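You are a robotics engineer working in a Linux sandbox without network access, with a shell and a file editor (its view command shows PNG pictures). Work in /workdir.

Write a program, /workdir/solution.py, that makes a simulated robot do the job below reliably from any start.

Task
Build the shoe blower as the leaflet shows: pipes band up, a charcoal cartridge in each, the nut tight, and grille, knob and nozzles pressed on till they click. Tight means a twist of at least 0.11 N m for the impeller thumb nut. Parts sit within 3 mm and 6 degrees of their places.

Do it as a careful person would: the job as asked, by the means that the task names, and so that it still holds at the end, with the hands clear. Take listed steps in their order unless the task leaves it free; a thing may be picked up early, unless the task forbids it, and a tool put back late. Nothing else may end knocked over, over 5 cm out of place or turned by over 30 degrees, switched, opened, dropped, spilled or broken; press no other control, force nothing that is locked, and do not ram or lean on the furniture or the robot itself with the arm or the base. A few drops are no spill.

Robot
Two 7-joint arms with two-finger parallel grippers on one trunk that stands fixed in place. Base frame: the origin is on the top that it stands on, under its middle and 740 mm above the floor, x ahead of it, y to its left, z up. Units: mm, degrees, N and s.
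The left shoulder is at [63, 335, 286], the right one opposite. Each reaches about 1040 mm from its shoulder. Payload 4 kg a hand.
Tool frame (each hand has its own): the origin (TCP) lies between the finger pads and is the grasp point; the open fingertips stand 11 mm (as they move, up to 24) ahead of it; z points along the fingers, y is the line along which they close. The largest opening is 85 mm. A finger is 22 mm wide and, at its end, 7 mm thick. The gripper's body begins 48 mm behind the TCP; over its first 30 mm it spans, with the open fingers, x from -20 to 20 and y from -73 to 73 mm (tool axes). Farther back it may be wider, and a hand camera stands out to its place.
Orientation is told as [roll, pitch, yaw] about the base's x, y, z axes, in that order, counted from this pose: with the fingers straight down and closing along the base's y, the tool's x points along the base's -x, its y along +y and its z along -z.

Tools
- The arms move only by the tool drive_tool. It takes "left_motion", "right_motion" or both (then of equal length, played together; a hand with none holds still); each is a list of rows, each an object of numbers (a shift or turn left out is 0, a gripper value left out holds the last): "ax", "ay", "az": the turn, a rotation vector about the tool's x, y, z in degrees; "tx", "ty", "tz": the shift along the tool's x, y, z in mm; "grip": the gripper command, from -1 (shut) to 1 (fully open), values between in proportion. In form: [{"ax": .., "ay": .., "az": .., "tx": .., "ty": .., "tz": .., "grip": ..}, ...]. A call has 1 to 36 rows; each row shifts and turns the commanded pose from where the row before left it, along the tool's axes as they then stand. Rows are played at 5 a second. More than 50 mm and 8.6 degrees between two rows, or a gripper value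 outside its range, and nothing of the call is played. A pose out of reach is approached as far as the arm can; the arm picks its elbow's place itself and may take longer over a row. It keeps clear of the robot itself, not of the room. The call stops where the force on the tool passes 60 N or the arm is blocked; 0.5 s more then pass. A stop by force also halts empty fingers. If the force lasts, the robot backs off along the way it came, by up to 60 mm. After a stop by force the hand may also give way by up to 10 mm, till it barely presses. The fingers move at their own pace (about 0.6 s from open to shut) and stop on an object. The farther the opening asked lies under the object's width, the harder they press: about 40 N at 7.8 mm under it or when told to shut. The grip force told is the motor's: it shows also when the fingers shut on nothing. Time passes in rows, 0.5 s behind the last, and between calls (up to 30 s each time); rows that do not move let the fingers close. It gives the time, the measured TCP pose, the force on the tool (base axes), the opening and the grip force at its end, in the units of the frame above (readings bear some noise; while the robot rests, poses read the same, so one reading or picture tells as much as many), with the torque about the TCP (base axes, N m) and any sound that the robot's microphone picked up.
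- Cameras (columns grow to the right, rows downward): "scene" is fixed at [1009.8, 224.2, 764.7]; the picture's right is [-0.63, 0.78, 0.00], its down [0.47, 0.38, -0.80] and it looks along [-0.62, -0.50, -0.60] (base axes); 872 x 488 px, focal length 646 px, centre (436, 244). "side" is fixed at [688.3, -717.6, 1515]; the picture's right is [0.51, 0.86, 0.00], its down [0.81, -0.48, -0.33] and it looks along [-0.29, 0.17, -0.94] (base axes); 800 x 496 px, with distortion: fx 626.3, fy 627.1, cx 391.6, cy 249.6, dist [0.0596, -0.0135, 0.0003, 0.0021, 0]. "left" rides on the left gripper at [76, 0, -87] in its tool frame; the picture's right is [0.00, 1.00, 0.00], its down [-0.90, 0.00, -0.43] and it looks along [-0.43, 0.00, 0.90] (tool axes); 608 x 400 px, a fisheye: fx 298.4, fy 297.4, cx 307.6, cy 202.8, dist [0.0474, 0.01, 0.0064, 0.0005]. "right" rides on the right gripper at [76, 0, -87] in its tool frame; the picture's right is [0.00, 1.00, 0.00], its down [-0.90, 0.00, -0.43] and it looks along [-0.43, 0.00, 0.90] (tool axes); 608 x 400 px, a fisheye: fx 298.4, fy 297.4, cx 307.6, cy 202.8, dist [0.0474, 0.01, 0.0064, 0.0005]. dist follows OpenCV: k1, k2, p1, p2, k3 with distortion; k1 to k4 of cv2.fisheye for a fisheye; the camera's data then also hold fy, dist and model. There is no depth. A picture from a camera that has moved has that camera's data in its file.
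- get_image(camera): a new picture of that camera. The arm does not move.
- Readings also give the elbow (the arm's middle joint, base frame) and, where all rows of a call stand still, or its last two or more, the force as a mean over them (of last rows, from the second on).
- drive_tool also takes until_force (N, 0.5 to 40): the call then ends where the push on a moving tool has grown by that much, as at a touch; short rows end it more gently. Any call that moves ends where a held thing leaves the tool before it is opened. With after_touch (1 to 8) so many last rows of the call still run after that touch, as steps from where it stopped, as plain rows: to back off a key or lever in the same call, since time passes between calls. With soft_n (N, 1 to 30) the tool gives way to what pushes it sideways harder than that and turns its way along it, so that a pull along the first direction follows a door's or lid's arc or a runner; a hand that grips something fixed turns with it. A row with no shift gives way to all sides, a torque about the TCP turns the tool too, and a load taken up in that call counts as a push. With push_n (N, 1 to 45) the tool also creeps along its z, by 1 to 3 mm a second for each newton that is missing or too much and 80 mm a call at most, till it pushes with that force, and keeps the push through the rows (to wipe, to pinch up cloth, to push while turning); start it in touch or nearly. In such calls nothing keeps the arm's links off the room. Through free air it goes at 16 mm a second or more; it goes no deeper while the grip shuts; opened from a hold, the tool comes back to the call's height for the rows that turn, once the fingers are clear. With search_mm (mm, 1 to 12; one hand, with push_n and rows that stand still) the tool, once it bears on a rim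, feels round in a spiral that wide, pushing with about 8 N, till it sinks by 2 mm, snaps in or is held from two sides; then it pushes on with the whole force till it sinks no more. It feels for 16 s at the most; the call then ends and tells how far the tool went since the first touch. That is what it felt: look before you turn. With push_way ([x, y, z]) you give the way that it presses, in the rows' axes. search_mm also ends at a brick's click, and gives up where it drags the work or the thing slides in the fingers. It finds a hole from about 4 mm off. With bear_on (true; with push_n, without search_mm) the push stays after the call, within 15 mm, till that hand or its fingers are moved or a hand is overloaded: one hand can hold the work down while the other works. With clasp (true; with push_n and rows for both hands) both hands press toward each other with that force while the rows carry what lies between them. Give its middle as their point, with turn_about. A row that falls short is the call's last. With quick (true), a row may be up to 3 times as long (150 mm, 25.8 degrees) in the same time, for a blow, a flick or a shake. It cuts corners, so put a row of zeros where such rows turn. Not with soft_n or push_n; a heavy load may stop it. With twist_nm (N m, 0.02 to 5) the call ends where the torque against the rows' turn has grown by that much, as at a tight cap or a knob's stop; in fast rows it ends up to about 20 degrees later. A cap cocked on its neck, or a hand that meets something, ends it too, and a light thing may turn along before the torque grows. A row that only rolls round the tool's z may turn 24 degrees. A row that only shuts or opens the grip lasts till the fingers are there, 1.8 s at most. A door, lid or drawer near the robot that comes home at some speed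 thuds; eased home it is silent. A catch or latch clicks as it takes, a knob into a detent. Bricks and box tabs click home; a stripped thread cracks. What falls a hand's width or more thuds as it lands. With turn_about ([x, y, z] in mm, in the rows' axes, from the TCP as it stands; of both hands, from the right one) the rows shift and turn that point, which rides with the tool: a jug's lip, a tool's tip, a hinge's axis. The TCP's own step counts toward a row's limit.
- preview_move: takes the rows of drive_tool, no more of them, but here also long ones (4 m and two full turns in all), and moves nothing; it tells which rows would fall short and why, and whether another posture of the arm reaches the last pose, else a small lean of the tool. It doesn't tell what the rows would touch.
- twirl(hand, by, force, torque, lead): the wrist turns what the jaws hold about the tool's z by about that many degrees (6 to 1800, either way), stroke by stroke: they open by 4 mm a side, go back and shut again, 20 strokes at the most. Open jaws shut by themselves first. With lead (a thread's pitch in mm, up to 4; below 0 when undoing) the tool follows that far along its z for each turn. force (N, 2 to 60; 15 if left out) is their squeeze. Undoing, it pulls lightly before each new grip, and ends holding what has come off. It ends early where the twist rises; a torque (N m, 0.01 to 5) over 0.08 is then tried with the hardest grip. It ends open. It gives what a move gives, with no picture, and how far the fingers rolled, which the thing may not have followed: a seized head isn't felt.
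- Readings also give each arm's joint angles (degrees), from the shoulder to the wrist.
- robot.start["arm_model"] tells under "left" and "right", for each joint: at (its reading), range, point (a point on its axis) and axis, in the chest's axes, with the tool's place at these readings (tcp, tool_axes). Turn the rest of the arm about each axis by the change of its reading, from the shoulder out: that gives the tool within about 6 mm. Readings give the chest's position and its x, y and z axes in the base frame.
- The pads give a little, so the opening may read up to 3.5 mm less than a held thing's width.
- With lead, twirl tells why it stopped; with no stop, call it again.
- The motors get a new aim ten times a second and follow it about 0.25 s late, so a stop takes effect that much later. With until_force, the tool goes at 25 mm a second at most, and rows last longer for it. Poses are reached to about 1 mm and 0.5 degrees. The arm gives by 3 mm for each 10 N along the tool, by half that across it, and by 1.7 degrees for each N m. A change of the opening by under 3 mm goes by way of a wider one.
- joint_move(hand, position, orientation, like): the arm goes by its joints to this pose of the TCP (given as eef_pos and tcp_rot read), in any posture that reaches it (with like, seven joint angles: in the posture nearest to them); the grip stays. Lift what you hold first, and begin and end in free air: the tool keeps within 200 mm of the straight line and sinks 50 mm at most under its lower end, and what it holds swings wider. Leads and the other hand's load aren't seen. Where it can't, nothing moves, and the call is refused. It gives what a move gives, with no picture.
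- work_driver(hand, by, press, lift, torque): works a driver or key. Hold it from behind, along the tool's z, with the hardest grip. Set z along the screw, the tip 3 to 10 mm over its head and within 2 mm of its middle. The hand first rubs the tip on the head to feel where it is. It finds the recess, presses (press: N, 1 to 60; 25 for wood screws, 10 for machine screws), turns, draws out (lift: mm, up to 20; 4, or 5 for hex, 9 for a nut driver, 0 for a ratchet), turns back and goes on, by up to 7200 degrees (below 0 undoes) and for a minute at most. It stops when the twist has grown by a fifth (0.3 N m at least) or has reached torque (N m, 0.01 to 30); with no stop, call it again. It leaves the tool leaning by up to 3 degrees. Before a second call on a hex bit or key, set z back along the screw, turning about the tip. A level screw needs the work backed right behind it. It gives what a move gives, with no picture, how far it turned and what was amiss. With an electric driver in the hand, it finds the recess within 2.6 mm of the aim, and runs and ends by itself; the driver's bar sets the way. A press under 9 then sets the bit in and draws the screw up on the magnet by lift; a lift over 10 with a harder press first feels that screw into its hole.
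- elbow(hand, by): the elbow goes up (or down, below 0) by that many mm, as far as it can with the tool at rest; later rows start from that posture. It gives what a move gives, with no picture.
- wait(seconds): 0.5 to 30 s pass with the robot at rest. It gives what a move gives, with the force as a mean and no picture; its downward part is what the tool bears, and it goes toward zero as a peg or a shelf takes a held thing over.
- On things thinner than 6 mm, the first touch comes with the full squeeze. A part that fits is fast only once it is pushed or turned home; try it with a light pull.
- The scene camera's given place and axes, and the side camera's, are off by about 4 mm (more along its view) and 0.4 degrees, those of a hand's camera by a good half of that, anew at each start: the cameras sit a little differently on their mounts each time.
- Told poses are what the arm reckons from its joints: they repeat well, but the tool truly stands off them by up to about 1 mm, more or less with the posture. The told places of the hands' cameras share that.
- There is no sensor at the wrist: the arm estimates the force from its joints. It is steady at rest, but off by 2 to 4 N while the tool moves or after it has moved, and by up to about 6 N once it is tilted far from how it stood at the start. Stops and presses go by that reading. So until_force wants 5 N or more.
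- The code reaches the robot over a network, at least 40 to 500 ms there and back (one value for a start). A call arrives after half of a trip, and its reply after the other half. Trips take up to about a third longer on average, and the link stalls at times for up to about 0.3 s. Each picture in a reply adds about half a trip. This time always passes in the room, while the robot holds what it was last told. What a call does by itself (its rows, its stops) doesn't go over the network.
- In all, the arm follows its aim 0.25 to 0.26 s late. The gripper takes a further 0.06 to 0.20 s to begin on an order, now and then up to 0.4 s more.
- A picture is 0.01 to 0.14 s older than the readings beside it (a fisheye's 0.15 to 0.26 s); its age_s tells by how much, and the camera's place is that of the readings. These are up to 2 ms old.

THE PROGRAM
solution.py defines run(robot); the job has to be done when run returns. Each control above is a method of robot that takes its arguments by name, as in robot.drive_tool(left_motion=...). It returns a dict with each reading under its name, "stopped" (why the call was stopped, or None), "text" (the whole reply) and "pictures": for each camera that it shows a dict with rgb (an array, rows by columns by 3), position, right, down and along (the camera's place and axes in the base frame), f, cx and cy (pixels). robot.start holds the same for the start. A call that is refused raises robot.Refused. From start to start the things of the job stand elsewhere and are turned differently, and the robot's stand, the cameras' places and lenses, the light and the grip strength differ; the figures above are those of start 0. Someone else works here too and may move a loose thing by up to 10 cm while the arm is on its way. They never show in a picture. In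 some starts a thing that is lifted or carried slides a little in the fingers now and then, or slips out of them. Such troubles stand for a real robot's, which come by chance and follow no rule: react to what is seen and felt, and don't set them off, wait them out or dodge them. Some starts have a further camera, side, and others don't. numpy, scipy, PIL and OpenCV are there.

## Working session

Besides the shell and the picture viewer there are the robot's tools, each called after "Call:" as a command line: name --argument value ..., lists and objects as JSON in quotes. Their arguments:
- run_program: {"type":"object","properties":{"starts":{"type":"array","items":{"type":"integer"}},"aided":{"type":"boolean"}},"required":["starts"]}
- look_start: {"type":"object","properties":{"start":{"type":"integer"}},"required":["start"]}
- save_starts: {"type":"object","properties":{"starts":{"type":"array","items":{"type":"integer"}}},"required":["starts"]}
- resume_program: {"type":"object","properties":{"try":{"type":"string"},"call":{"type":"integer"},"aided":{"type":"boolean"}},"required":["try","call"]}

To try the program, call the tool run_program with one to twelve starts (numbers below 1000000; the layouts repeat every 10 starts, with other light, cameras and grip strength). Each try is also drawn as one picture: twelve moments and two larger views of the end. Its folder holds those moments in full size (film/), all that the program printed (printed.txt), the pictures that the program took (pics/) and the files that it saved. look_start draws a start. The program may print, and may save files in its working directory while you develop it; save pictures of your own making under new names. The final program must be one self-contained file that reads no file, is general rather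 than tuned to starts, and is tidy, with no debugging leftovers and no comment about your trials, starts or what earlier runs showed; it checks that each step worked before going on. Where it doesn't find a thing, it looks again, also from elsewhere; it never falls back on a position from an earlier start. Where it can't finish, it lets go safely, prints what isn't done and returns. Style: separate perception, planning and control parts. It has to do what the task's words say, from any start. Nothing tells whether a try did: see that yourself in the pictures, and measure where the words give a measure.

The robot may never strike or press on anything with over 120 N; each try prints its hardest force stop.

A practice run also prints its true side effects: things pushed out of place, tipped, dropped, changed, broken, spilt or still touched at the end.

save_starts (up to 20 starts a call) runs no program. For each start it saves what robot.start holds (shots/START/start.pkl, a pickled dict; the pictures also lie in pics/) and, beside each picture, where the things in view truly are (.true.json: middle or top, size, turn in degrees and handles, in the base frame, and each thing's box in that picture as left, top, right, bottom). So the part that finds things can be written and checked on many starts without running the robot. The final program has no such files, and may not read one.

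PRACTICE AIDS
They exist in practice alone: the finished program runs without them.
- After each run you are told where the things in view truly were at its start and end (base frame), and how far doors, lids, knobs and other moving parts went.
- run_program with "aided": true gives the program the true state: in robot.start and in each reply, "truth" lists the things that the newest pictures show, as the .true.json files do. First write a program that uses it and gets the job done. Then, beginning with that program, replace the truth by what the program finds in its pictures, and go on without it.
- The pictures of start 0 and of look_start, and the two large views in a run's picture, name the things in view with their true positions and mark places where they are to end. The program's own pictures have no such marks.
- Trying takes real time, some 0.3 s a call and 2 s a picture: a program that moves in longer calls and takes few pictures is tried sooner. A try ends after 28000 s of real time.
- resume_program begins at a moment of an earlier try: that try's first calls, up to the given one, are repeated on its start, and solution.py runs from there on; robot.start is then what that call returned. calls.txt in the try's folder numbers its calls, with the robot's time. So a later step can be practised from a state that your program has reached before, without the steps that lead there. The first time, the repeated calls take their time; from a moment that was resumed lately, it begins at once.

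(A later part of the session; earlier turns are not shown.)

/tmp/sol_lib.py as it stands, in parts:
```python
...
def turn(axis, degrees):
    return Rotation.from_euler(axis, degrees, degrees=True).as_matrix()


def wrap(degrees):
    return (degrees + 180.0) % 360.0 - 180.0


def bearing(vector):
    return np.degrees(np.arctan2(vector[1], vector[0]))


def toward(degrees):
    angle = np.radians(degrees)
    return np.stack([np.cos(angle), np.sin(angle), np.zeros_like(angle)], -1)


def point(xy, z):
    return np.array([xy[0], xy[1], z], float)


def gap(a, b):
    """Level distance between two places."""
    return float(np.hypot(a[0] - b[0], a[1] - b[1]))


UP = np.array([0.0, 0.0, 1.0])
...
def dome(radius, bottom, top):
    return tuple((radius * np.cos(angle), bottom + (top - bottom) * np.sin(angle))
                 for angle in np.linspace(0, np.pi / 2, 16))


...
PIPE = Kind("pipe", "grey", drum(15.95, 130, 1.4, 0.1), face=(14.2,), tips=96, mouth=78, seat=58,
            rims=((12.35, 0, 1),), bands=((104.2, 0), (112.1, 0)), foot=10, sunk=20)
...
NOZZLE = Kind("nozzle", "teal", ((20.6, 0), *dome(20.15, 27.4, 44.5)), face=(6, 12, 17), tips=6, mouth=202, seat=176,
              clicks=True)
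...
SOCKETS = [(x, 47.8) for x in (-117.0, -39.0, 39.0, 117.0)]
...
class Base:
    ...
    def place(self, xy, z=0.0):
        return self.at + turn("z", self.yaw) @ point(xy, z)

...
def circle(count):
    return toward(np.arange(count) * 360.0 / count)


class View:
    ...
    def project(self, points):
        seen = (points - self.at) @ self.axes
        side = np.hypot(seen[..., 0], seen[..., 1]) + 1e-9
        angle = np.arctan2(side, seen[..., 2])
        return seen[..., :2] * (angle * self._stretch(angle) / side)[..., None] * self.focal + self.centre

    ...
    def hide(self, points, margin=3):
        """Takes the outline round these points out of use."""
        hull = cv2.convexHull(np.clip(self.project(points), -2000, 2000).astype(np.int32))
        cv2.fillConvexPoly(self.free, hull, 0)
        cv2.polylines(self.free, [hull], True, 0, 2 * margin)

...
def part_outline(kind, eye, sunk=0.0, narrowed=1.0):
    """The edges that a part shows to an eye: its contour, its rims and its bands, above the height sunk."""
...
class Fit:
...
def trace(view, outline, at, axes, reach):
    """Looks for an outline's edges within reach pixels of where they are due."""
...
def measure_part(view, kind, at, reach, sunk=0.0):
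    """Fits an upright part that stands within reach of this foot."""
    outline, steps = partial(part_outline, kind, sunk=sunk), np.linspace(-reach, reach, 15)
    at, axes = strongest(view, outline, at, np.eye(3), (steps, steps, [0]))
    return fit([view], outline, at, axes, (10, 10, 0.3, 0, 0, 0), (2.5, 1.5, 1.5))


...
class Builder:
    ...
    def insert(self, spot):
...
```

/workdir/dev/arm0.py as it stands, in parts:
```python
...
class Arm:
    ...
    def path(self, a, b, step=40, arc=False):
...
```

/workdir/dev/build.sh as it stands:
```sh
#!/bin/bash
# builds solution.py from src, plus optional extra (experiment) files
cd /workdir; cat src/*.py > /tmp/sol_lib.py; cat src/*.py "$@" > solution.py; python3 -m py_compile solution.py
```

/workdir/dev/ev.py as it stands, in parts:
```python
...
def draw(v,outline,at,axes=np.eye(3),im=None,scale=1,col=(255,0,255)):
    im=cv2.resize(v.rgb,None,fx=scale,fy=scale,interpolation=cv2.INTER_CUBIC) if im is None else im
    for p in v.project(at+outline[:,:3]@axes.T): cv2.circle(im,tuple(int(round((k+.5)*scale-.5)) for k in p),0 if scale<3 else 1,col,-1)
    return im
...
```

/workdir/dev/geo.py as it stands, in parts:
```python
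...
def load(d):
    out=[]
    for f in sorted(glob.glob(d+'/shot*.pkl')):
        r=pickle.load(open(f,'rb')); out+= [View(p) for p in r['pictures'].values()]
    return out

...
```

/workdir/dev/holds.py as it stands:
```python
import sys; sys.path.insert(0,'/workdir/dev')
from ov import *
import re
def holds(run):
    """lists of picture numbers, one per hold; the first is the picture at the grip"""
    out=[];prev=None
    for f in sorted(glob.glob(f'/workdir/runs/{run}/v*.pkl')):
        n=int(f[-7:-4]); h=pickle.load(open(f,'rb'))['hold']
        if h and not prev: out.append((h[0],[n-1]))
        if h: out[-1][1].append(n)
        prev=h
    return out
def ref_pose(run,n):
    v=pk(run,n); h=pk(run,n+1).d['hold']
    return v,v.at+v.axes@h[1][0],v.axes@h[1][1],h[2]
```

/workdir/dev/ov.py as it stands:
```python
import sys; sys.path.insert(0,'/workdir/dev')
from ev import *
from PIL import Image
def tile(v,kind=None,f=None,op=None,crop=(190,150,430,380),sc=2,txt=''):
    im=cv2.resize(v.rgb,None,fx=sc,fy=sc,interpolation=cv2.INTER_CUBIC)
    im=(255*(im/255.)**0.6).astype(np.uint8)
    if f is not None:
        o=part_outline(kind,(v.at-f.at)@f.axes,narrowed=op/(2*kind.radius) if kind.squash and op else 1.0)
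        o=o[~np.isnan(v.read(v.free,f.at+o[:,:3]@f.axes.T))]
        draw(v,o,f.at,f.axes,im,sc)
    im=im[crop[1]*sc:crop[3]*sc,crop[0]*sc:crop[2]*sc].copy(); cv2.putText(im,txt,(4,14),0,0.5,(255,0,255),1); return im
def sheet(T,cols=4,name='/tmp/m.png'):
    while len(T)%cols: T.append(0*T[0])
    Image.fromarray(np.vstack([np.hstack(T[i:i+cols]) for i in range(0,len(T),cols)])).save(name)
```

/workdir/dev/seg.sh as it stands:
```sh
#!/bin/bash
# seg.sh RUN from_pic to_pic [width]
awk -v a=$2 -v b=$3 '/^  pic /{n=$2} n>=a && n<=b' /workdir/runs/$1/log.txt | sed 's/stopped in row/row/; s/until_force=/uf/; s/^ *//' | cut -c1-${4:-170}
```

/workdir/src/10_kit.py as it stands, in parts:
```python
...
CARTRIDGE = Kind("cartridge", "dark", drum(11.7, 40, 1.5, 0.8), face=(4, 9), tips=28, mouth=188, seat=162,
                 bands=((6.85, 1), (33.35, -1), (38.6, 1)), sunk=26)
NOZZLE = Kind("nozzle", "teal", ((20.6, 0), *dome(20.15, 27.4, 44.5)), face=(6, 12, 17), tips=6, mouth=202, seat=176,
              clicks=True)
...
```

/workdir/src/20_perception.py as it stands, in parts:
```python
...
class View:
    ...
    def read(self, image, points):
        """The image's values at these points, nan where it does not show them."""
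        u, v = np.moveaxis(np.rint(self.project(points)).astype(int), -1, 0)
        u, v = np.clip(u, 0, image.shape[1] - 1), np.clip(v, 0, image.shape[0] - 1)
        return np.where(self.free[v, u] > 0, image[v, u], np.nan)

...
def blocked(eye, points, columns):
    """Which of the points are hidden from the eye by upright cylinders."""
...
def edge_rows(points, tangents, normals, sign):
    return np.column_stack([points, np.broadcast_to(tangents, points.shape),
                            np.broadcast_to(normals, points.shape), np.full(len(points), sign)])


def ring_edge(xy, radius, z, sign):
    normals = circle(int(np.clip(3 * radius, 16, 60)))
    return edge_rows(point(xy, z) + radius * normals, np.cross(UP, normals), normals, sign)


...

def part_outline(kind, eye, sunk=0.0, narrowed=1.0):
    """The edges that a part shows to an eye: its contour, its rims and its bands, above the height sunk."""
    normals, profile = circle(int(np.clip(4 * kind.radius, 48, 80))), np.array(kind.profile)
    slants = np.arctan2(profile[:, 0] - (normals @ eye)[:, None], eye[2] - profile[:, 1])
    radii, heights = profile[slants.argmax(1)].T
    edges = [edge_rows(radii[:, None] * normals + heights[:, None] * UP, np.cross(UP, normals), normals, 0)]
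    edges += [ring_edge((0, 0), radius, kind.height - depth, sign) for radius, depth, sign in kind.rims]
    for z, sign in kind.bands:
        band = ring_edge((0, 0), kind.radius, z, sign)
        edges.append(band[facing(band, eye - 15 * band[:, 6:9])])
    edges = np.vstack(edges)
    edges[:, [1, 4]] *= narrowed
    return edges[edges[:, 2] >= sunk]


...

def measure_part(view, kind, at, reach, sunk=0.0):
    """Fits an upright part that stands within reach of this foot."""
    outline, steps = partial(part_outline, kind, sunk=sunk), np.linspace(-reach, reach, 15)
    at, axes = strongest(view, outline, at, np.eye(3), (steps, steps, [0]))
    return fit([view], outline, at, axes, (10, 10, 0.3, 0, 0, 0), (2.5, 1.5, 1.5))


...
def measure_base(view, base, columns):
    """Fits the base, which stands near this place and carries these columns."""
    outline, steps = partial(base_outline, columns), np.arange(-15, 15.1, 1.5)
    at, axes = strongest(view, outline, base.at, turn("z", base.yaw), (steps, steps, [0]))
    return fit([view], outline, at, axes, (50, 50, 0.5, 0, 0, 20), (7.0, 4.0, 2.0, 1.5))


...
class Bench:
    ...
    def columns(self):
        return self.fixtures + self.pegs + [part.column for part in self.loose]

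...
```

View /tmp/m.png

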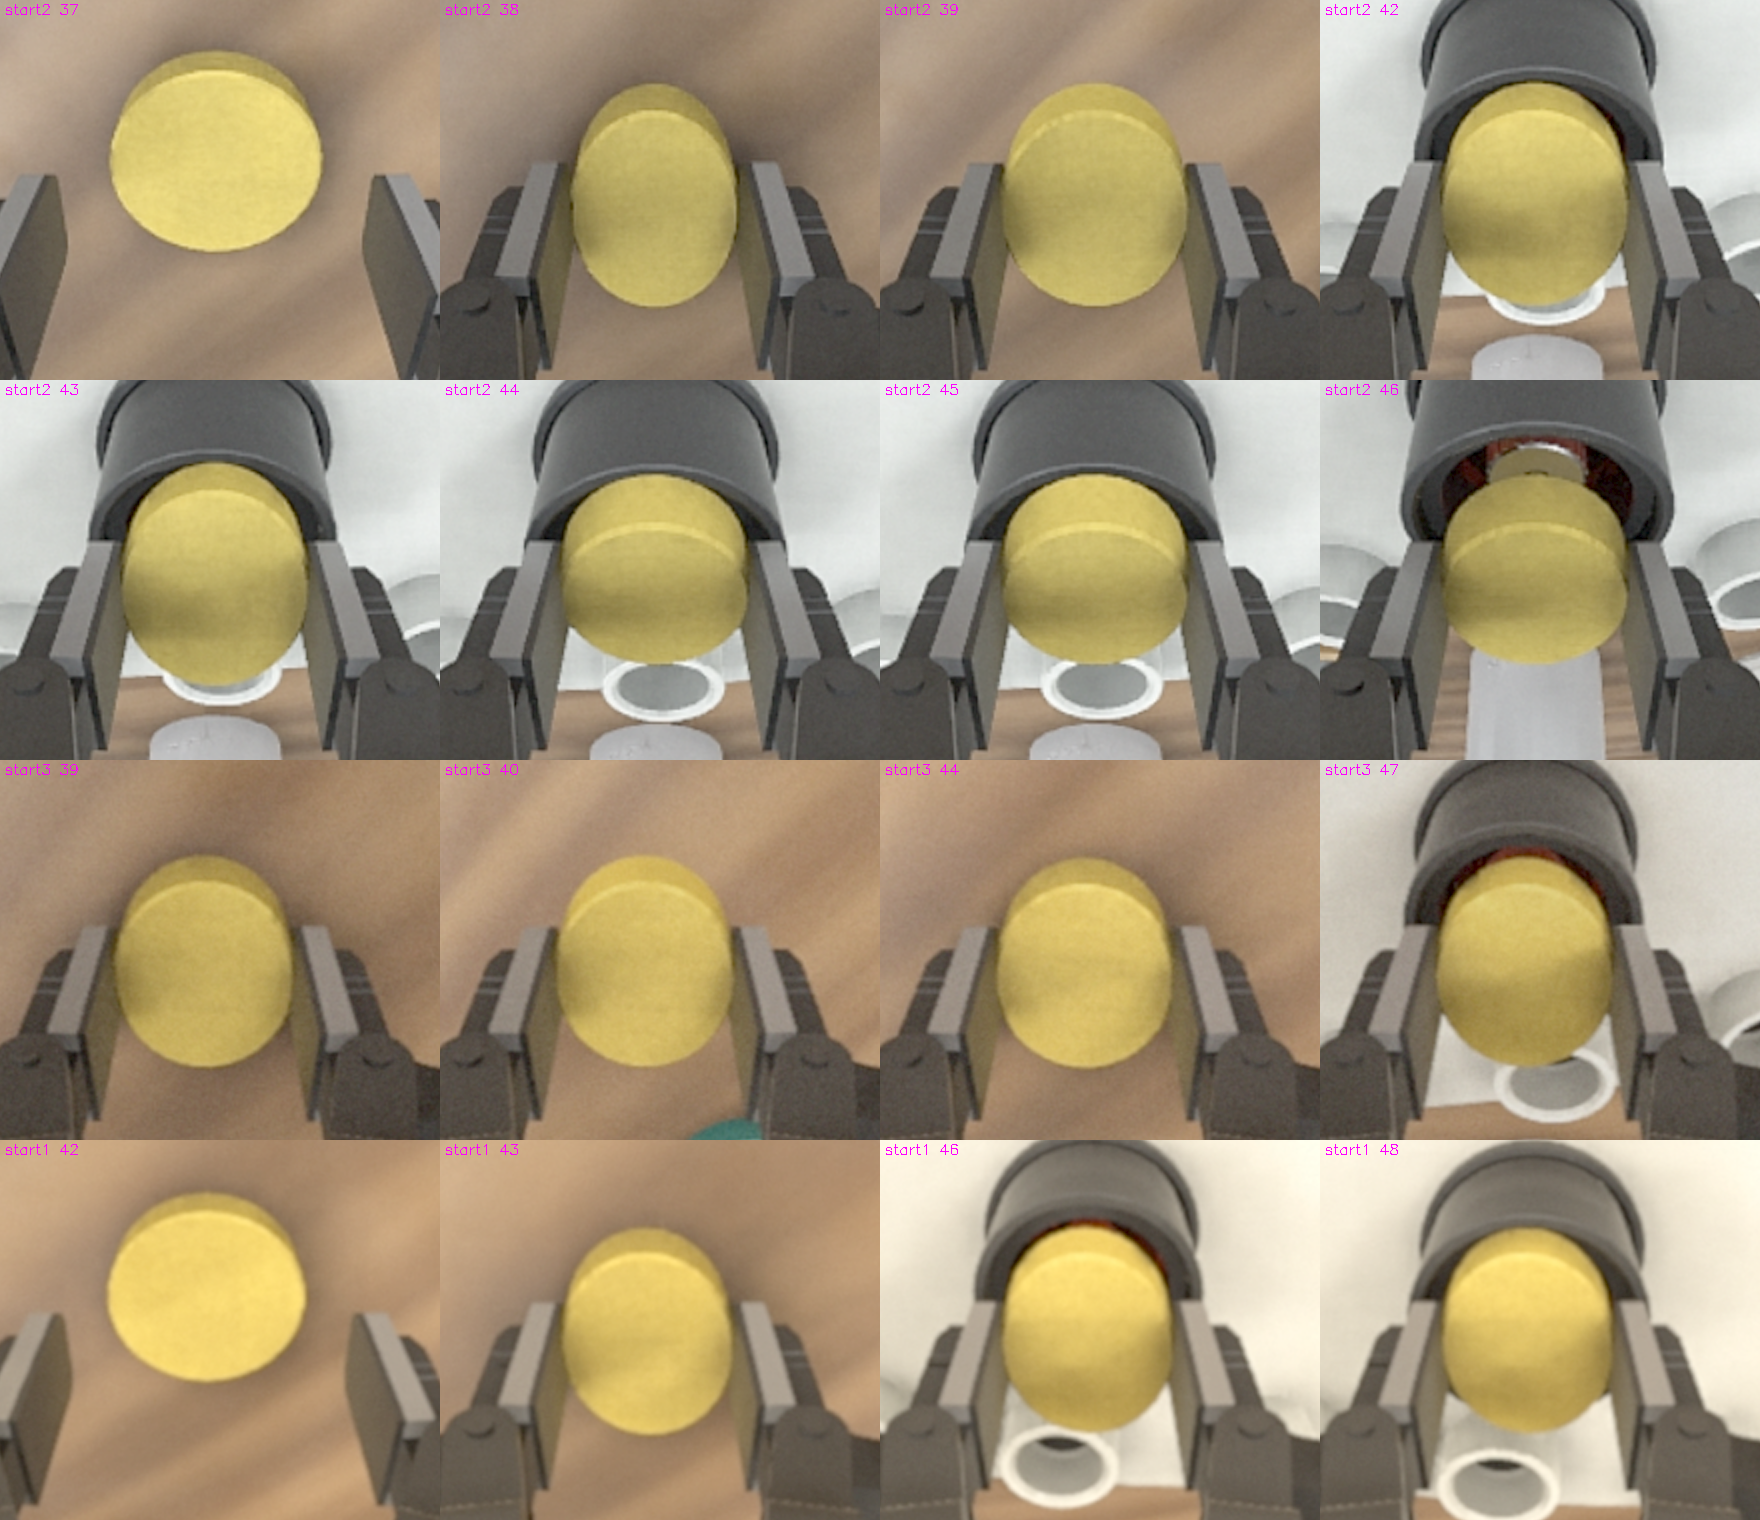

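```bash
cd /workdir && python3 - <<'E'
import sys; sys.path.insert(0,'dev')
from holds import *
T=[]
for run,n in (('013_start0',161),('013_start1',155)):
    v,at,axes,op=ref_pose(run,n); f=Fit(at,axes,0,0,0)
    T.append(tile(v,NOZZLE,f,crop=(235,200,375,360),sc=4))
for run,n,xy in (('013_start0',163,(184.6,-449)),('013_start1',157,None)):
    v=pk(run,n); v.hide(np.array([[0,0,0.]]))
    sp=min(SOCKETS,key=lambda s:gap(v.base.place(s),v.d['at'])); due=v.base.place(sp,58)
    f=measure_part(v,PIPE,due,3,20); c=v.project(due+130*UP).astype(int); print(f.at,f.support,due)
    T.append(tile(v,PIPE,f,crop=(c[0]-70,c[1]-100,c[0]+70,c[1]+60),sc=4))
sheet(T,4)
E
```

```text
[ 186.29 -448.44   57.99] 0.4380952380952381 [ 185.17 -449.79   58.  ]
[ 281.99 -368.71   58.01] 0.3584905660377358 [ 281.12 -369.59   58.  ]
```

View /tmp/m.png

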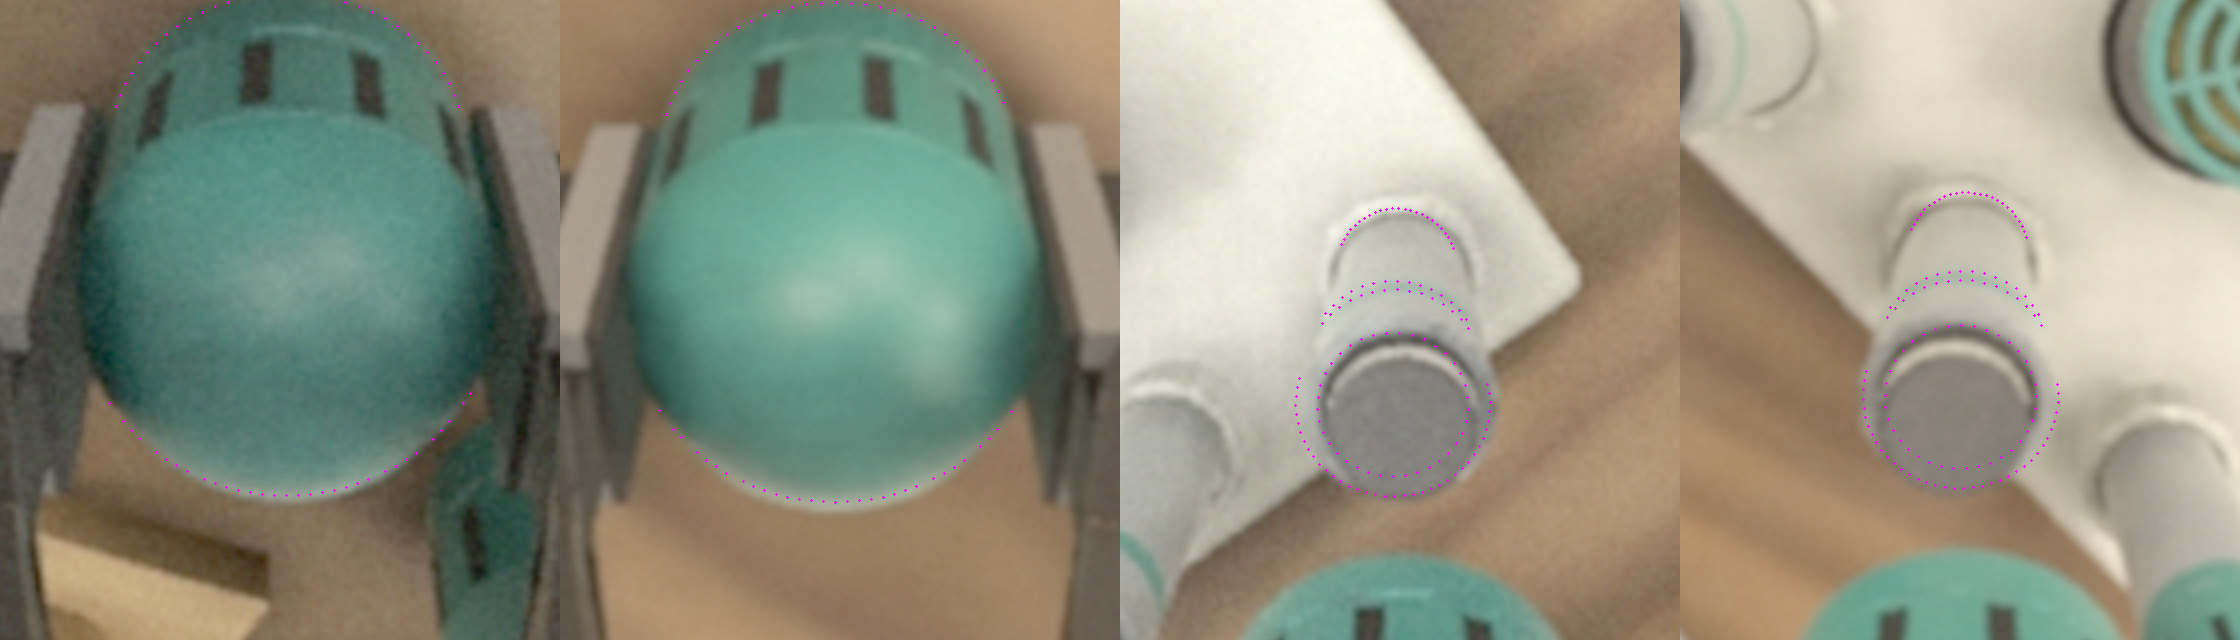

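```bash
cd /workdir && cat > dev/t_bias.py <<'E'
import sys; sys.path.insert(0,'/workdir/dev')
from holds import *
from collections import defaultdict
R=defaultdict(list)
for run in sys.argv[1:]:
    for name,ns in holds(run):
        k=KIND[name]; n=ns[0]; v,at,axes,op=ref_pose(run,n); at=point(at,k.foot); H=turn('z',v.heading)
        if k.squash: continue
        a=measure_part(pk(run,n-2),k,at,2); b=measure_part(pk(run,n-1),k,at,2); c=measure_part(v,k,at,2)
        cam=(c.at-v.at)@H
        R[name].append([*((a.at-b.at)@H)[:2],*((c.at-b.at)@H)[:2],cam[1],a.support,b.support,c.support,c.at[2]-k.foot,int(run[-1])])
for k,r in R.items():
    r=np.array(r); print('%-10s'%k,len(r),'far-near',r[:,:2].mean(0),r[:,:2].std(0),'hand-near',r[:,2:4].mean(0),r[:,2:4].std(0),'sup',r[:,5:8].mean(0))
A=np.vstack([np.array(r) for r in R.values()])
for s in set(A[:,9]): print(s,'cam y',A[A[:,9]==s,4])
E
python3 dev/t_bias.py 013_start0 013_start1 013_start2 013_start3
```

```text
impeller   4 far-near [0.14 0.08] [0.4  0.21] hand-near [ 0.01 -0.33] [0.22 0.6 ] sup [0.91 0.91 0.88]
nut        4 far-near [0.04 0.25] [0.1  0.16] hand-near [-0.   -0.15] [0.27 0.86] sup [0.81 0.76 0.69]
cowl       4 far-near [-0.11  0.18] [0.25 0.18] hand-near [ 0.01 -0.02] [0.09 0.49] sup [0.95 0.83 0.68]
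grille     3 far-near [0.05 0.3 ] [0.09 0.49] hand-near [-0.19 -0.49] [0.14 0.36] sup [0.89 0.85 0.83]
knob       3 far-near [0.39 0.3 ] [0.31 0.31] hand-near [ 0.08 -0.35] [0.34 0.79] sup [0.92 0.96 0.9 ]
pipe       12 far-near [-0.09  0.04] [0.37 0.22] hand-near [ 0.06 -0.2 ] [0.22 0.32] sup [0.92 0.84 0.66]
cartridge  9 far-near [-0.24 -0.07] [0.4 0.3] hand-near [0.06 0.15] [0.19 0.62] sup [0.62 0.87 0.86]
nozzle     10 far-near [ 0.07 -0.04] [0.32 0.21] hand-near [-0.35 -0.11] [0.43 0.6 ] sup [0.83 0.85 0.56]
0.0 cam y [ 0.17  0.22 -0.17  0.23  0.2   0.04  0.32  0.26 -0.2   0.2   0.26  0.15  0.32  0.78  0.19  0.73 -0.72  0.19  0.15]
1.0 cam y [1.76 1.82 1.9  1.61 1.61 1.71 1.45 1.18 2.54 1.52 1.1  2.04 2.11 1.71 1.49 1.95 1.47]
2.0 cam y [0.24 0.31 0.11]
3.0 cam y [2.03 1.53 1.42 1.52 1.93 2.07 1.87 1.86 1.31 1.7 ]
```

```bash
cd /workdir && python3 - <<'E'
import sys; sys.path.insert(0,'dev')
from holds import *
for run,cy in (('013_start0',.2),('013_start1',1.75)):
  for name,ns in holds(run):
    if name!='nozzle': continue
    n=ns[0]; v,at,axes,op=ref_pose(run,n); H=turn('z',v.heading)
    a=measure_part(pk(run,n-2),NOZZLE,point(at,0),2).at; b=measure_part(pk(run,n-1),NOZZLE,point(at,0),2).at
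    o=((a+b)/2-v.at)@H; o[1]=cy; at=point(v.at+H@o,0)
    ol=part_outline(NOZZLE,(v.at-at)@H); pts,px,ac,_=trace(v,ol,at,H,3.0)
    e=((px-v.project(at+pts@H.T))*ac).sum(1); az=np.degrees(np.arctan2(pts[:,1],pts[:,0]))%360
    print(run[-1],n,' '.join('%d:%4.1f'%(c,np.median(e[np.abs(wrap(az-c))<12])) for c in (-60,-30,0,30,60,125,150,180,210,235) if (np.abs(wrap(az-c))<12).any()))
E
```

```text
0 161 -60:-1.3 -30:-1.1 0:-0.2 30: 0.8 60: 0.6 125: 0.4 150: 2.4 180: 2.3 210: 1.1 235:-0.5
0 184 -60:-0.2 -30: 0.3 0: 0.3 30: 0.1 60:-0.3 125:-1.2 150: 0.9 180: 1.6 210: 1.3 235:-1.0
0 235 -60:-1.9 -30:-1.2 0:-0.6 30: 0.1 60: 0.3 125: 0.4 150: 2.1 180: 2.1 210: 1.2 235:-0.6
0 244 -60: 1.6 -30: 0.8 0:-0.2 30:-1.1 60:-1.8 125:-2.5 150: 0.6 180: 1.9 210: 2.4 235: 0.6
0 254 -60: 0.5 -30: 0.5 0: 0.6 30: 0.5 60: 0.6 125: 0.3 150: 1.6 180: 1.9 210: 1.5 235:-1.1
0 315 -60:-0.7 -30:-0.5 0:-0.2 30:-0.2 60: 0.5 125: 0.8 150: 2.2 180: 2.6 210: 2.1 235: 0.2
1 145 -60:-0.1 -30:-0.6 0:-0.7 30:-0.5 60:-0.5 125:-0.5 150:-0.7 180:-0.5 210: 1.9 235:-0.0
1 155 -60: 0.4 -30: 0.1 0:-0.2 30:-0.5 60:-0.7 125:-1.2 150: 2.1 180: 2.6 210: 2.4 235: 0.7
1 165 -60:-0.8 -30:-0.9 0:-0.9 30:-0.5 60:-0.3 125:-0.0 150:-0.6 180:-0.5 210:-0.9 235:-0.7
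1 190 -60: 0.4 -30: 0.1 0:-0.2 30:-0.4 60:-1.0 125:-0.6 150: 2.0 180:-1.2 210: 2.2 235:-0.4
```

```bash
cd /workdir && python3 - <<'E'
import sys; sys.path.insert(0,'dev')
from holds import *
D=[]
for run in ('013_start0','013_start1'):
  for name,ns in holds(run):
    if name=='nozzle': n=ns[0]; v,at,axes,op=ref_pose(run,n); D.append((pk(run,n-2),pk(run,n-1),v,point(at,0)))
for f,a,z0,top in [(20.6,20.15,27.4,44.5),(20.6,20.0,29.5,44.5),(20.6,19.8,31,44.5),(20.6,20.0,31,44.5),(20.6,19.8,32,44.5),(20.5,19.9,30,45),(20.5,19.9,28,45.8),(20.5,20,27.4,46)]:
    k=replace(NOZZLE,profile=((f,0),*dome(a,z0,top))); r=[]
    for a_,b_,v,at in D:
        H=turn('z',v.heading); F=[measure_part(w,k,at,2) for w in (a_,b_,v)]
        r.append([((F[0].at-F[1].at)@H)[0],((F[2].at-F[1].at)@H)[0],*[x.support for x in F]])
    r=np.array(r); print(f,a,z0,top,r.mean(0),r.std(0)[:2])
E
```

```text
20.6 20.15 27.4 44.5 [ 0.07 -0.35  0.83  0.85  0.56] [0.32 0.43]
20.6 20.0 29.5 44.5 [ 0.22 -0.15  0.78  0.72  0.7 ] [0.29 0.18]
20.6 19.8 31 44.5 [-0.2  -0.74  0.74  0.51  0.77] [0.46 0.41]
20.6 20.0 31 44.5 [-0.2  -0.96  0.66  0.44  0.74] [0.49 0.42]
20.6 19.8 32 44.5 [-0.27 -1.33  0.51  0.4   0.64] [0.33 0.18]
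20.5 19.9 30 45 [ 0.1  -0.28  0.79  0.67  0.78] [0.47 0.36]
20.5 19.9 28 45.8 [ 0.07 -0.11  0.85  0.82  0.83] [0.33 0.22]
20.5 20 27.4 46 [ 0.05 -0.1   0.86  0.82  0.84] [0.32 0.22]
```

```bash
cd /workdir && python3 - <<'E'
import re
p='src/10_kit.py'; s=open(p).read()
s=s.replace('((20.6, 0), *dome(20.15, 27.4, 44.5)), face=(6, 12, 17), tips=6, mouth=202, seat=176,','((20.5, 0), *dome(20, 27.4, 46)), face=(6, 12, 17), tips=6, mouth=202, seat=178,')
open(p,'w').write(s)
p='src/20_perception.py'; s=open(p).read()
s=s.replace('''def part_outline(kind, eye, sunk=0.0, narrowed=1.0):
    """The edges that a part shows to an eye: its contour, its rims and its bands, above the height sunk."""''','''def part_outline(kind, eye, sunk=0.0, narrowed=1.0, columns=()):
    """The edges that a part shows to an eye, above the height sunk and past these columns."""''')
s=s.replace('''    edges += [ring_edge((0, 0), radius, kind.height - depth, sign) for radius, depth, sign in kind.rims]
''','''    edges += [ring_edge((0, 0), radius, kind.height - depth, sign) for radius, depth, sign in kind.rims]
    if gap(eye, (0, 0)) > kind.radius + 8:
        aside = np.degrees(np.arccos(kind.radius / gap(eye, (0, 0))))
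        heights = np.arange(3, kind.shoulder - 2, 4.0)
        for normal in toward(bearing(eye) + np.array([aside, -aside])):
            edges.append(edge_rows(kind.radius * normal + np.outer(heights, UP), UP, normal, 0))
''')
s=s.replace('''    return edges[edges[:, 2] >= sunk]
''','''    return edges[(edges[:, 2] >= sunk) & ~blocked(eye, edges[:, :3], columns)]
''')
s=s.replace('''def measure_part(view, kind, at, reach, sunk=0.0):
    """Fits an upright part that stands within reach of this foot."""
    outline, steps = partial(part_outline, kind, sunk=sunk), np.linspace(-reach, reach, 15)''','''def measure_part(view, kind, at, reach, **hidden):
    """Fits an upright part that stands within reach of this foot."""
    outline, steps = partial(part_outline, kind, **hidden), np.linspace(-reach, reach, 15)''')
open(p,'w').write(s)
E
dev/build.sh dev/spy.py; cat > dev/t_noz.py <<'E'
import sys; sys.path.insert(0,'/workdir/dev')
from holds import *
T=[]
for run in sys.argv[1:]:
  L=open(f'/workdir/runs/{run}/log.txt').read().split('\n'); low=set(); pic=0
  for l in L:
    if l.startswith('  pic'): pic=int(l.split()[1])
    if l.startswith('LOWER 9'): low.add(pic+1)
  for name,ns in holds(run):
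    if name!='nozzle': continue
    v,at,axes,op=ref_pose(run,ns[0]); H=turn('z',v.heading); f=measure_part(v,NOZZLE,point(at,0),2); iv=(f.at-v.at)@v.axes
    h=pk(run,ns[2]); H=turn('z',h.heading)
    b=measure_base(h,h.base,h.d['mounted']).as_base
    sp=min(SOCKETS,key=lambda s:gap(b.place(s),h.d['at'])); due=b.place(sp,58)
    p=measure_part(h,PIPE,due,3,sunk=85,columns=[(0,0,11.7,104,144)]); c=measure_part(h,CARTRIDGE,point(due,162),3,sunk=26)
    px=h.project(due+130*UP).astype(int); im=cv2.resize(h.rgb,None,fx=4,fy=4,interpolation=cv2.INTER_CUBIC)
    draw(h,part_outline(PIPE,h.at-p.at,sunk=85,columns=[(0,0,11.7,104,144)]),p.at,im=im,scale=4); T.append(im[4*(px[1]-55):4*(px[1]+40),4*(px[0]-45):4*(px[0]+45)])
    print(run[-1],ns[0],'pipe s%.2f'%p.support,'base-pipe',((due-p.at)@H)[:2],'cart-pipe',((c.at-p.at)@H)[:2])
    s=''
    for n in ns:
        if n in low:
            w=pk(run,n); foot=w.at+w.axes@iv
            if abs(w.d['axes'][2,0])<.05: s+=' (%.1f,%.1f)%.0f'%(*((foot-p.at)@H)[:2],foot[2])
    print('    ',s)
sheet(T,5)
E
python3 dev/t_noz.py 013_start0 013_start1
```

```text
0 161 pipe s0.56 base-pipe [-0.81 -0.67] cart-pipe [-1.79 -0.05]
      (-0.5,-0.9)188 (-0.8,-0.8)189 (-0.6,-0.2)188 (-1.7,0.2)182
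0 184 pipe s0.63 base-pipe [ 0.59 -0.15] cart-pipe [-0.51 -0.42]
     
0 235 pipe s0.33 base-pipe [3.6  0.48] cart-pipe [3.38 0.79]
      (3.3,0.7)183
0 244 pipe s0.64 base-pipe [-0.65 -1.08] cart-pipe [-1.09 -0.16]
      (-0.2,-0.1)182
0 254 pipe s0.60 base-pipe [0.93 1.16] cart-pipe [-1.4  -0.37]
      (-3.1,-1.4)188 (-3.2,-1.0)188 (-1.9,-2.3)192 (-2.2,-0.8)188 (-3.8,-1.0)192 (-3.6,-1.6)192 (-1.7,-2.8)192 (-1.2,-0.9)188 (-2.3,-0.5)188 (-4.4,-0.6)192 (-4.5,-2.1)192 (-0.9,-0.8)188
0 315 pipe s0.58 base-pipe [1.01 1.42] cart-pipe [-0.86  0.06]
      (-1.8,-1.3)188 (-1.8,-1.0)188 (-0.8,-1.2)188 (-1.8,0.2)182
1 145 pipe s0.62 base-pipe [-0.13 -0.61] cart-pipe [-1.    0.32]
      (-0.4,-0.4)182
1 155 pipe s0.28 base-pipe [ 2.16 -2.44] cart-pipe [ 2.05 -1.75]
      (1.9,-2.6)183
1 165 pipe s0.42 base-pipe [ 0.28 -0.12] cart-pipe [-0.25  0.06]
      (-0.0,-0.3)188 (-0.3,-0.6)188 (0.3,-0.2)188 (0.2,0.7)188 (-1.1,-0.5)183
1 190 pipe s0.51 base-pipe [1.86 1.19] cart-pipe [-0.61  0.44]
      (-2.0,-1.0)188 (-1.9,-1.3)183
```

View /tmp/m.png

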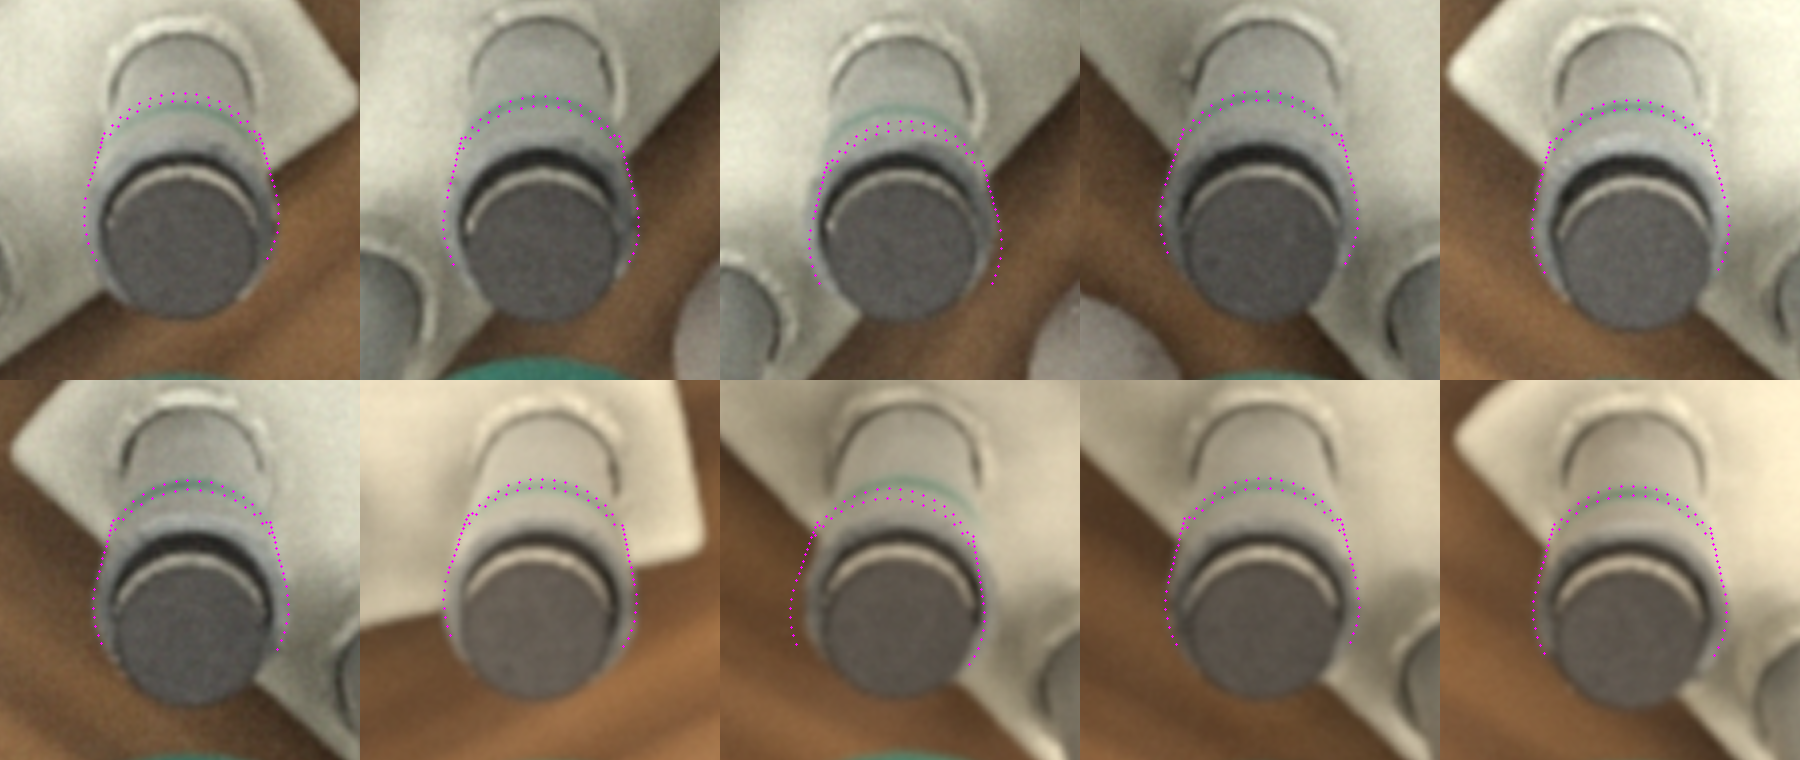

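```bash
cd /workdir && cat > dev/t_base.py <<'E'
import sys; sys.path.insert(0,'/workdir/dev')
from holds import *
rng=np.random.default_rng(0)
from collections import defaultdict
G=defaultdict(list);B=defaultdict(list)
for run in sys.argv[1:]:
  for name,ns in holds(run):
    if len(ns)<4: continue
    k=KIND[name]
    for tag,n in (('hover',ns[2]),('end',ns[-1]),('after',ns[-1]+1)):
        v=pk(run,n)
        if v.d['hold']:
            h=v.d['hold']; at=v.at+v.axes@h[1][0]; rim=k.radius*circle(24); v.hide(at+np.vstack([rim,rim+k.height*UP]))
        tb=[t for t in v.d['truth'] if t['name']=='blower base']
        if not tb: continue
        f=measure_base(v,v.base,v.d['mounted']); G[name,tag].append((f.support,f.seen,gap(f.at,tb[0]['centre'])))
        for _ in range(2):
            b=Base(v.base.at+rng.uniform(20,100)*toward(rng.uniform(0,360)),v.base.yaw+rng.choice([0,rng.uniform(-20,20)]))
            g=measure_base(v,b,v.d['mounted'])
            if gap(g.at,f.at)>3: B[name,tag].append((g.support,g.seen,gap(g.at,b.at)))
for key in G:
    g=np.array(G[key]); b=np.array(B[key]); o=np.argsort(-b[:,0])[:3]
    print('%-10s %-5s'%key,'good sup',np.sort(g[:,0])[:3],'seen %.2f err %.1f %.1f'%(g[:,1].min(),g[:,2].mean(),g[:,2].max()),'| bad',b[o,0],b[o,2].round())
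E
python3 dev/t_base.py 013_start0 013_start1 013_start2 013_start3
```

```text
impeller   hover good sup [0.91 0.93 0.96] seen 0.40 err 0.8 2.0 | bad [0.23 0.14 0.07] [19. 18. 17.]
impeller   end   good sup [0.81 0.83 0.98] seen 0.19 err 1.9 2.1 | bad [0.52 0.42 0.34] [19. 16.  7.]
impeller   after good sup [0.88 0.97 0.97] seen 0.46 err 1.2 2.6 | bad [0.3  0.22 0.15] [14. 24. 21.]
nut        hover good sup [0.9  0.94 0.97] seen 0.47 err 1.1 2.0 | bad [0.22 0.15 0.11] [18. 21. 13.]
nut        end   good sup [0.87 0.94 0.95] seen 0.34 err 1.2 2.1 | bad [0.2  0.17 0.11] [14. 24. 18.]
nut        after good sup [0.94 0.99 1.  ] seen 0.48 err 1.2 2.2 | bad [0.37 0.35 0.12] [ 7. 23. 14.]
cowl       hover good sup [0.88 0.93 0.97] seen 0.33 err 1.4 2.2 | bad [0.14 0.11 0.1 ] [15. 19. 18.]
cowl       end   good sup [0.78 0.88 0.94] seen 0.19 err 1.4 2.0 | bad [0.25 0.18 0.13] [11. 22. 19.]
cowl       after good sup [0.91 0.97 0.98] seen 0.50 err 1.4 2.0 | bad [0.45 0.18 0.16] [14. 14. 17.]
filter pad hover good sup [0.96 0.97 0.98] seen 0.32 err 1.1 1.6 | bad [0.15 0.14 0.12] [ 7. 20. 20.]
filter pad end   good sup [0.9  0.9  0.98] seen 0.37 err 1.6 2.1 | bad [0.2  0.1  0.09] [20.  9.  9.]
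filter pad after good sup [0.91 0.95 0.97] seen 0.47 err 1.2 1.9 | bad [0.43 0.27 0.12] [17. 21. 20.]
grille     hover good sup [0.96 0.98 0.98] seen 0.31 err 1.4 2.0 | bad [0.4  0.15 0.13] [ 5. 19. 16.]
grille     end   good sup [0.89 0.98 0.99] seen 0.33 err 1.5 2.0 | bad [0.65 0.41 0.09] [16. 21. 17.]
grille     after good sup [0.89 0.97 0.99] seen 0.51 err 1.4 2.0 | bad [0.36 0.28 0.08] [20. 13. 13.]
knob       hover good sup [0.83 0.84 0.87] seen 0.29 err 1.5 2.1 | bad [0.38 0.26 0.22] [15. 11. 13.]
knob       end   good sup [0.69 0.9  1.  ] seen 0.14 err 1.4 1.9 | bad [0.19 0.09 0.07] [17. 11. 19.]
knob       after good sup [0.65 0.86 0.94] seen 0.30 err 1.4 1.9 | bad [0.78 0.17 0.1 ] [15. 17. 16.]
pipe       hover good sup [0.69 0.8  0.87] seen 0.79 err 1.2 2.1 | bad [0.61 0.26 0.26] [21. 20. 19.]
pipe       end   good sup [0.64 0.75 0.76] seen 0.34 err 1.4 3.1 | bad [0.33 0.3  0.29] [19. 18.  3.]
pipe       after good sup [0.72 0.85 0.87] seen 0.66 err 1.1 1.8 | bad [0.33 0.16 0.14] [20. 21. 25.]
cartridge  hover good sup [0.72 0.73 0.83] seen 0.77 err 1.8 2.6 | bad [0.5  0.4  0.39] [10.  8. 20.]
cartridge  end   good sup [0.66 0.7  0.77] seen 0.73 err 1.5 3.0 | bad [0.54 0.54 0.43] [15. 16. 26.]
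cartridge  after good sup [0.65 0.72 0.75] seen 0.85 err 1.3 3.2 | bad [0.42 0.41 0.33] [13.  8. 20.]
nozzle     hover good sup [0.71 0.72 0.72] seen 0.69 err 1.8 2.8 | bad [0.43 0.26 0.25] [21. 16. 19.]
nozzle     end   good sup [0.   0.65 0.71] seen 0.00 err 3.8 22.0 | bad [0.26 0.22 0.18] [13.  7. 10.]
nozzle     after good sup [0.71 0.75 0.89] seen 0.69 err 1.0 2.1 | bad [0.47 0.35 0.33] [19.  2. 12.]
```

```bash
cd /workdir && dev/seg.sh 013_start3 147 151 420 | grep -v "^base\|^note"; echo; dev/seg.sh 013_start2 57 60 420 | grep -v "^base\|^note"; head -4 runs/013_start3/log.txt | cut -c1-500; python3 - <<'E'
import pickle,glob
for s in range(10):
    d=pickle.load(open(f'shots/{s}/start.pkl','rb'))
    print(s,d['left_eef_pos'],d['left_tcp_rot'],d['left_joint angles'],'|',d['right_eef_pos'],d['right_joint angles'][6])
print(d['arm_model']['left']['range'],d['arm_model']['right']['range'])
E
```

```text
pic 147
part cartridge [ 252.6  -446.78  161.99] s0.98 v1.00 off [ 0.61  0.11 -0.01] <pipe [251.0, -445.0] z58.0 t0> <cartridge [252.0, -446.0] z162.0 t0>
DO_STEP cartridge (-39.0, 47.8)
FETCH cartridge (-39.0, 47.8)
APPROACH cartridge (-39.0, 47.8)
plan cartridge@[399.  89.] pose[399.  89.  52.]h51l0 roll 0
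t626 30rows -> [431.7  28.6 251.3] h43 l-1.6 F[5.7, -15.9, -1.7] op85.3/0.1  
TEXT ['right hand out of reach, approached as far as the arm can: row 24 (row 24: the arm would meet the other arm; short by 22.0 mm and 2.0 degrees)']
pic 148
plan cartridge@[398.  90.] pose[398.  90.  52.]h51l0 roll 0
t629 9rows -> [431.6  28.5 251.4] h43 l-1.6 F[6.1, -16.4, -1.6] op37.4/0.0  
TEXT ['right hand out of reach, approached as far as the arm can: row 1 (row 1: the arm would meet the other arm; short by 0.0 mm and 3.0 degrees)']
pic 149
part cartridge [398.35  89.74  -0.  ] s0.51 v1.00 off [ 0.44 -0.57 -0.  ] <cartridge [400.0, 91.0] z0.0 t0>
t630 8rows -> [431.6  28.5 251.4] h43 l-1.6 F[6.1, -16.3, -1.4] op37.4/0.1  
TEXT ['right hand out of reach, approached as far as the arm can: row 1 (row 1: the arm would meet the other arm; short by 10.0 mm and 0.0 degrees)']
t631 36rows uf9.0 -> [431.6  28.5 251.4] h43 l-1.6 F[6.1, -16.3, -1.4] op37.4/0.0  
TEXT ['right hand out of reach, approached as far as the arm can: row 1 (row 1: the arm would meet the other arm; short by 5.0 mm and 0.0 degrees)']
t632 1rows -> [431.5  28.5 251.3] h43 l-1.6 F[6.0, -15.6, -2.4] op0.0/32.4  
!! TROUBLE Trouble the fingers missed the cartridge
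BACK_OUT
t633 1rows -> [432.   29.1 251.1] h43 l-1.7 F[5.4, -15.6, -2.5] op10.1/0.1  
FIND_BASE
t634 17rows -> [431.9  28.9 251. ] h43 l-1.8 F[5.7, -16.4, -2.0] op85.3/0.0  
TEXT ['right hand out of reach, approached as far as the arm can: row 1 (row 1: the arm would meet the other arm; short by 1.0 mm and 3.0 degrees)']
pic 150
t636 17rows -> [431.9  28.9 251. ] h43 l-1.8 F[5.9, -16.3, -2.1] op85.3/0.0  
TEXT ['right hand out of reach, approached as far as the arm can: row 1 (row 1: the arm would meet the other arm; short by 1.0 mm and 3.0 degrees)']
pic 151
t638 16rows -> [431.9  28.9 251. ] h43 l-1.8 F[5.8, -16.0, -2.1] op85.3/0.1  
TEXT ['right hand out of reach, approached as far as the arm can: row 1 (row 1: the arm would meet the other arm; short by 1.0 mm and 3.0 degrees)']

pic 57
t403 36rows -> [400.4 114.4 299.6] h52 l-0.4 F[-2.8, 2.7, -0.9] op85.0/0.0  
TEXT ['right hand out of reach, approached as far as the arm can: row 2 (row 2: the arm would meet the other arm; short by 10.0 mm and 1.0 degrees)']
pic 58
t405 20rows -> [400.6 113.8 299.6] h52 l-0.2 F[-2.9, 1.4, -1.1] op85.0/0.1  
TEXT ['right hand out of reach, approached as far as the arm can: row 2 (row 2: the arm would meet the other arm; short by 31.0 mm and 3.0 degrees)']
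pic 59
FETCH filter pad (-45.0, -38.0)
APPROACH filter pad (-45.0, -38.0)
SURVEY [filter pad] [400.6 113.8 299.6]
t408 4rows -> [400.5 114.  269.6] h53 l0.2 F[-0.4, 1.1, -0.1] op85.0/0.0  
pic 60
t414 21rows -> [401.  113.9 270.3] h182 l-0.0 F[-0.8, 0.8, 0.1] op85.0/0.1  
BUILD
    t3 36rows -> [497.2 121.1 399. ] h121 l0.3 F[0.4, 0.0, -1.0] op85.3/0.1  
    TEXT ['left hand out of reach, approached as far as the arm can: row 10 (row 10: joint 6, 7 at its end (1 is at the shoulder); short by 18.0 mm and 8.0 degrees)']
CALIBRATE
0 [543.1, -26.8, 289.8] [0.0, -0.1, 0.1] [32.0, 43.4, -11.6, 46.0, 8.0, 91.0, 139.6] | [441.3, -609.4, 309.2] -134.5
1 [459.6, -9.7, 371.4] [0.0, 0.0, 0.0] [46.6, 30.2, 13.1, 54.4, -6.6, 96.0, 144.1] | [212.8, -780.0, 294.0] -94.8
2 [457.9, -42.7, 366.7] [0.0, 0.0, 0.0] [46.0, 33.6, 6.9, 49.1, -3.9, 97.5, 139.3] | [430.9, -608.9, 290.0] -136.9
3 [459.1, -26.0, 371.0] [0.0, 0.0, 0.0] [36.3, 32.6, -11.8, 50.9, 6.4, 97.1, 134.5] | [464.6, -493.8, 303.8] -142.3
4 [459.2, -20.9, 370.9] [0.0, 0.0, 0.0] [43.8, 31.3, 5.5, 52.2, -2.9, 96.6, 140.6] | [170.9, -662.1, 350.9] -105.1
5 [458.5, -31.7, 362.1] [0.0, -0.1, -0.1] [45.5, 32.2, 7.4, 52.4, -3.9, 95.5, 140.5] | [465.6, -519.3, 289.1] -140.1
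6 [455.3, -60.4, 369.8] [0.1, 0.1, 0.1] [46.7, 35.7, 5.4, 44.7, -3.2, 99.8, 137.2] | [211.2, -780.3, 265.6] -98.5
7 [457.3, 48.7, 372.0] [-0.1, 0.0, 0.1] [27.8, 24.8, -12.8, 63.4, 5.3, 92.2, 140.7] | [437.0, -392.0, 356.6] -149.4
8 [457.9, -34.0, 371.3] [0.0, 0.0, 0.0] [36.5, 33.6, -13.4, 49.3, 7.5, 97.8, 133.3] | [449.3, -583.4, 262.4] -136.8
9 [453.2, -78.0, 371.5] [0.0, -0.1, 0.0] [47.5, 37.8, 4.2, 40.7, -2.6, 101.5, 135.4] | [425.2, -545.5, 289.1] -139.3
[[-175.0, 175.0], [-126.0, 126.0], [-175.0, 175.0], [2.0, 145.0], [-175.0, 175.0], [-117.0, 117.0], [-175.0, 175.0]] [[-175.0, 175.0], [-126.0, 126.0], [-175.0, 175.0], [2.0, 145.0], [-175.0, 175.0], [-117.0, 117.0], [-175.0, 175.0]]
```

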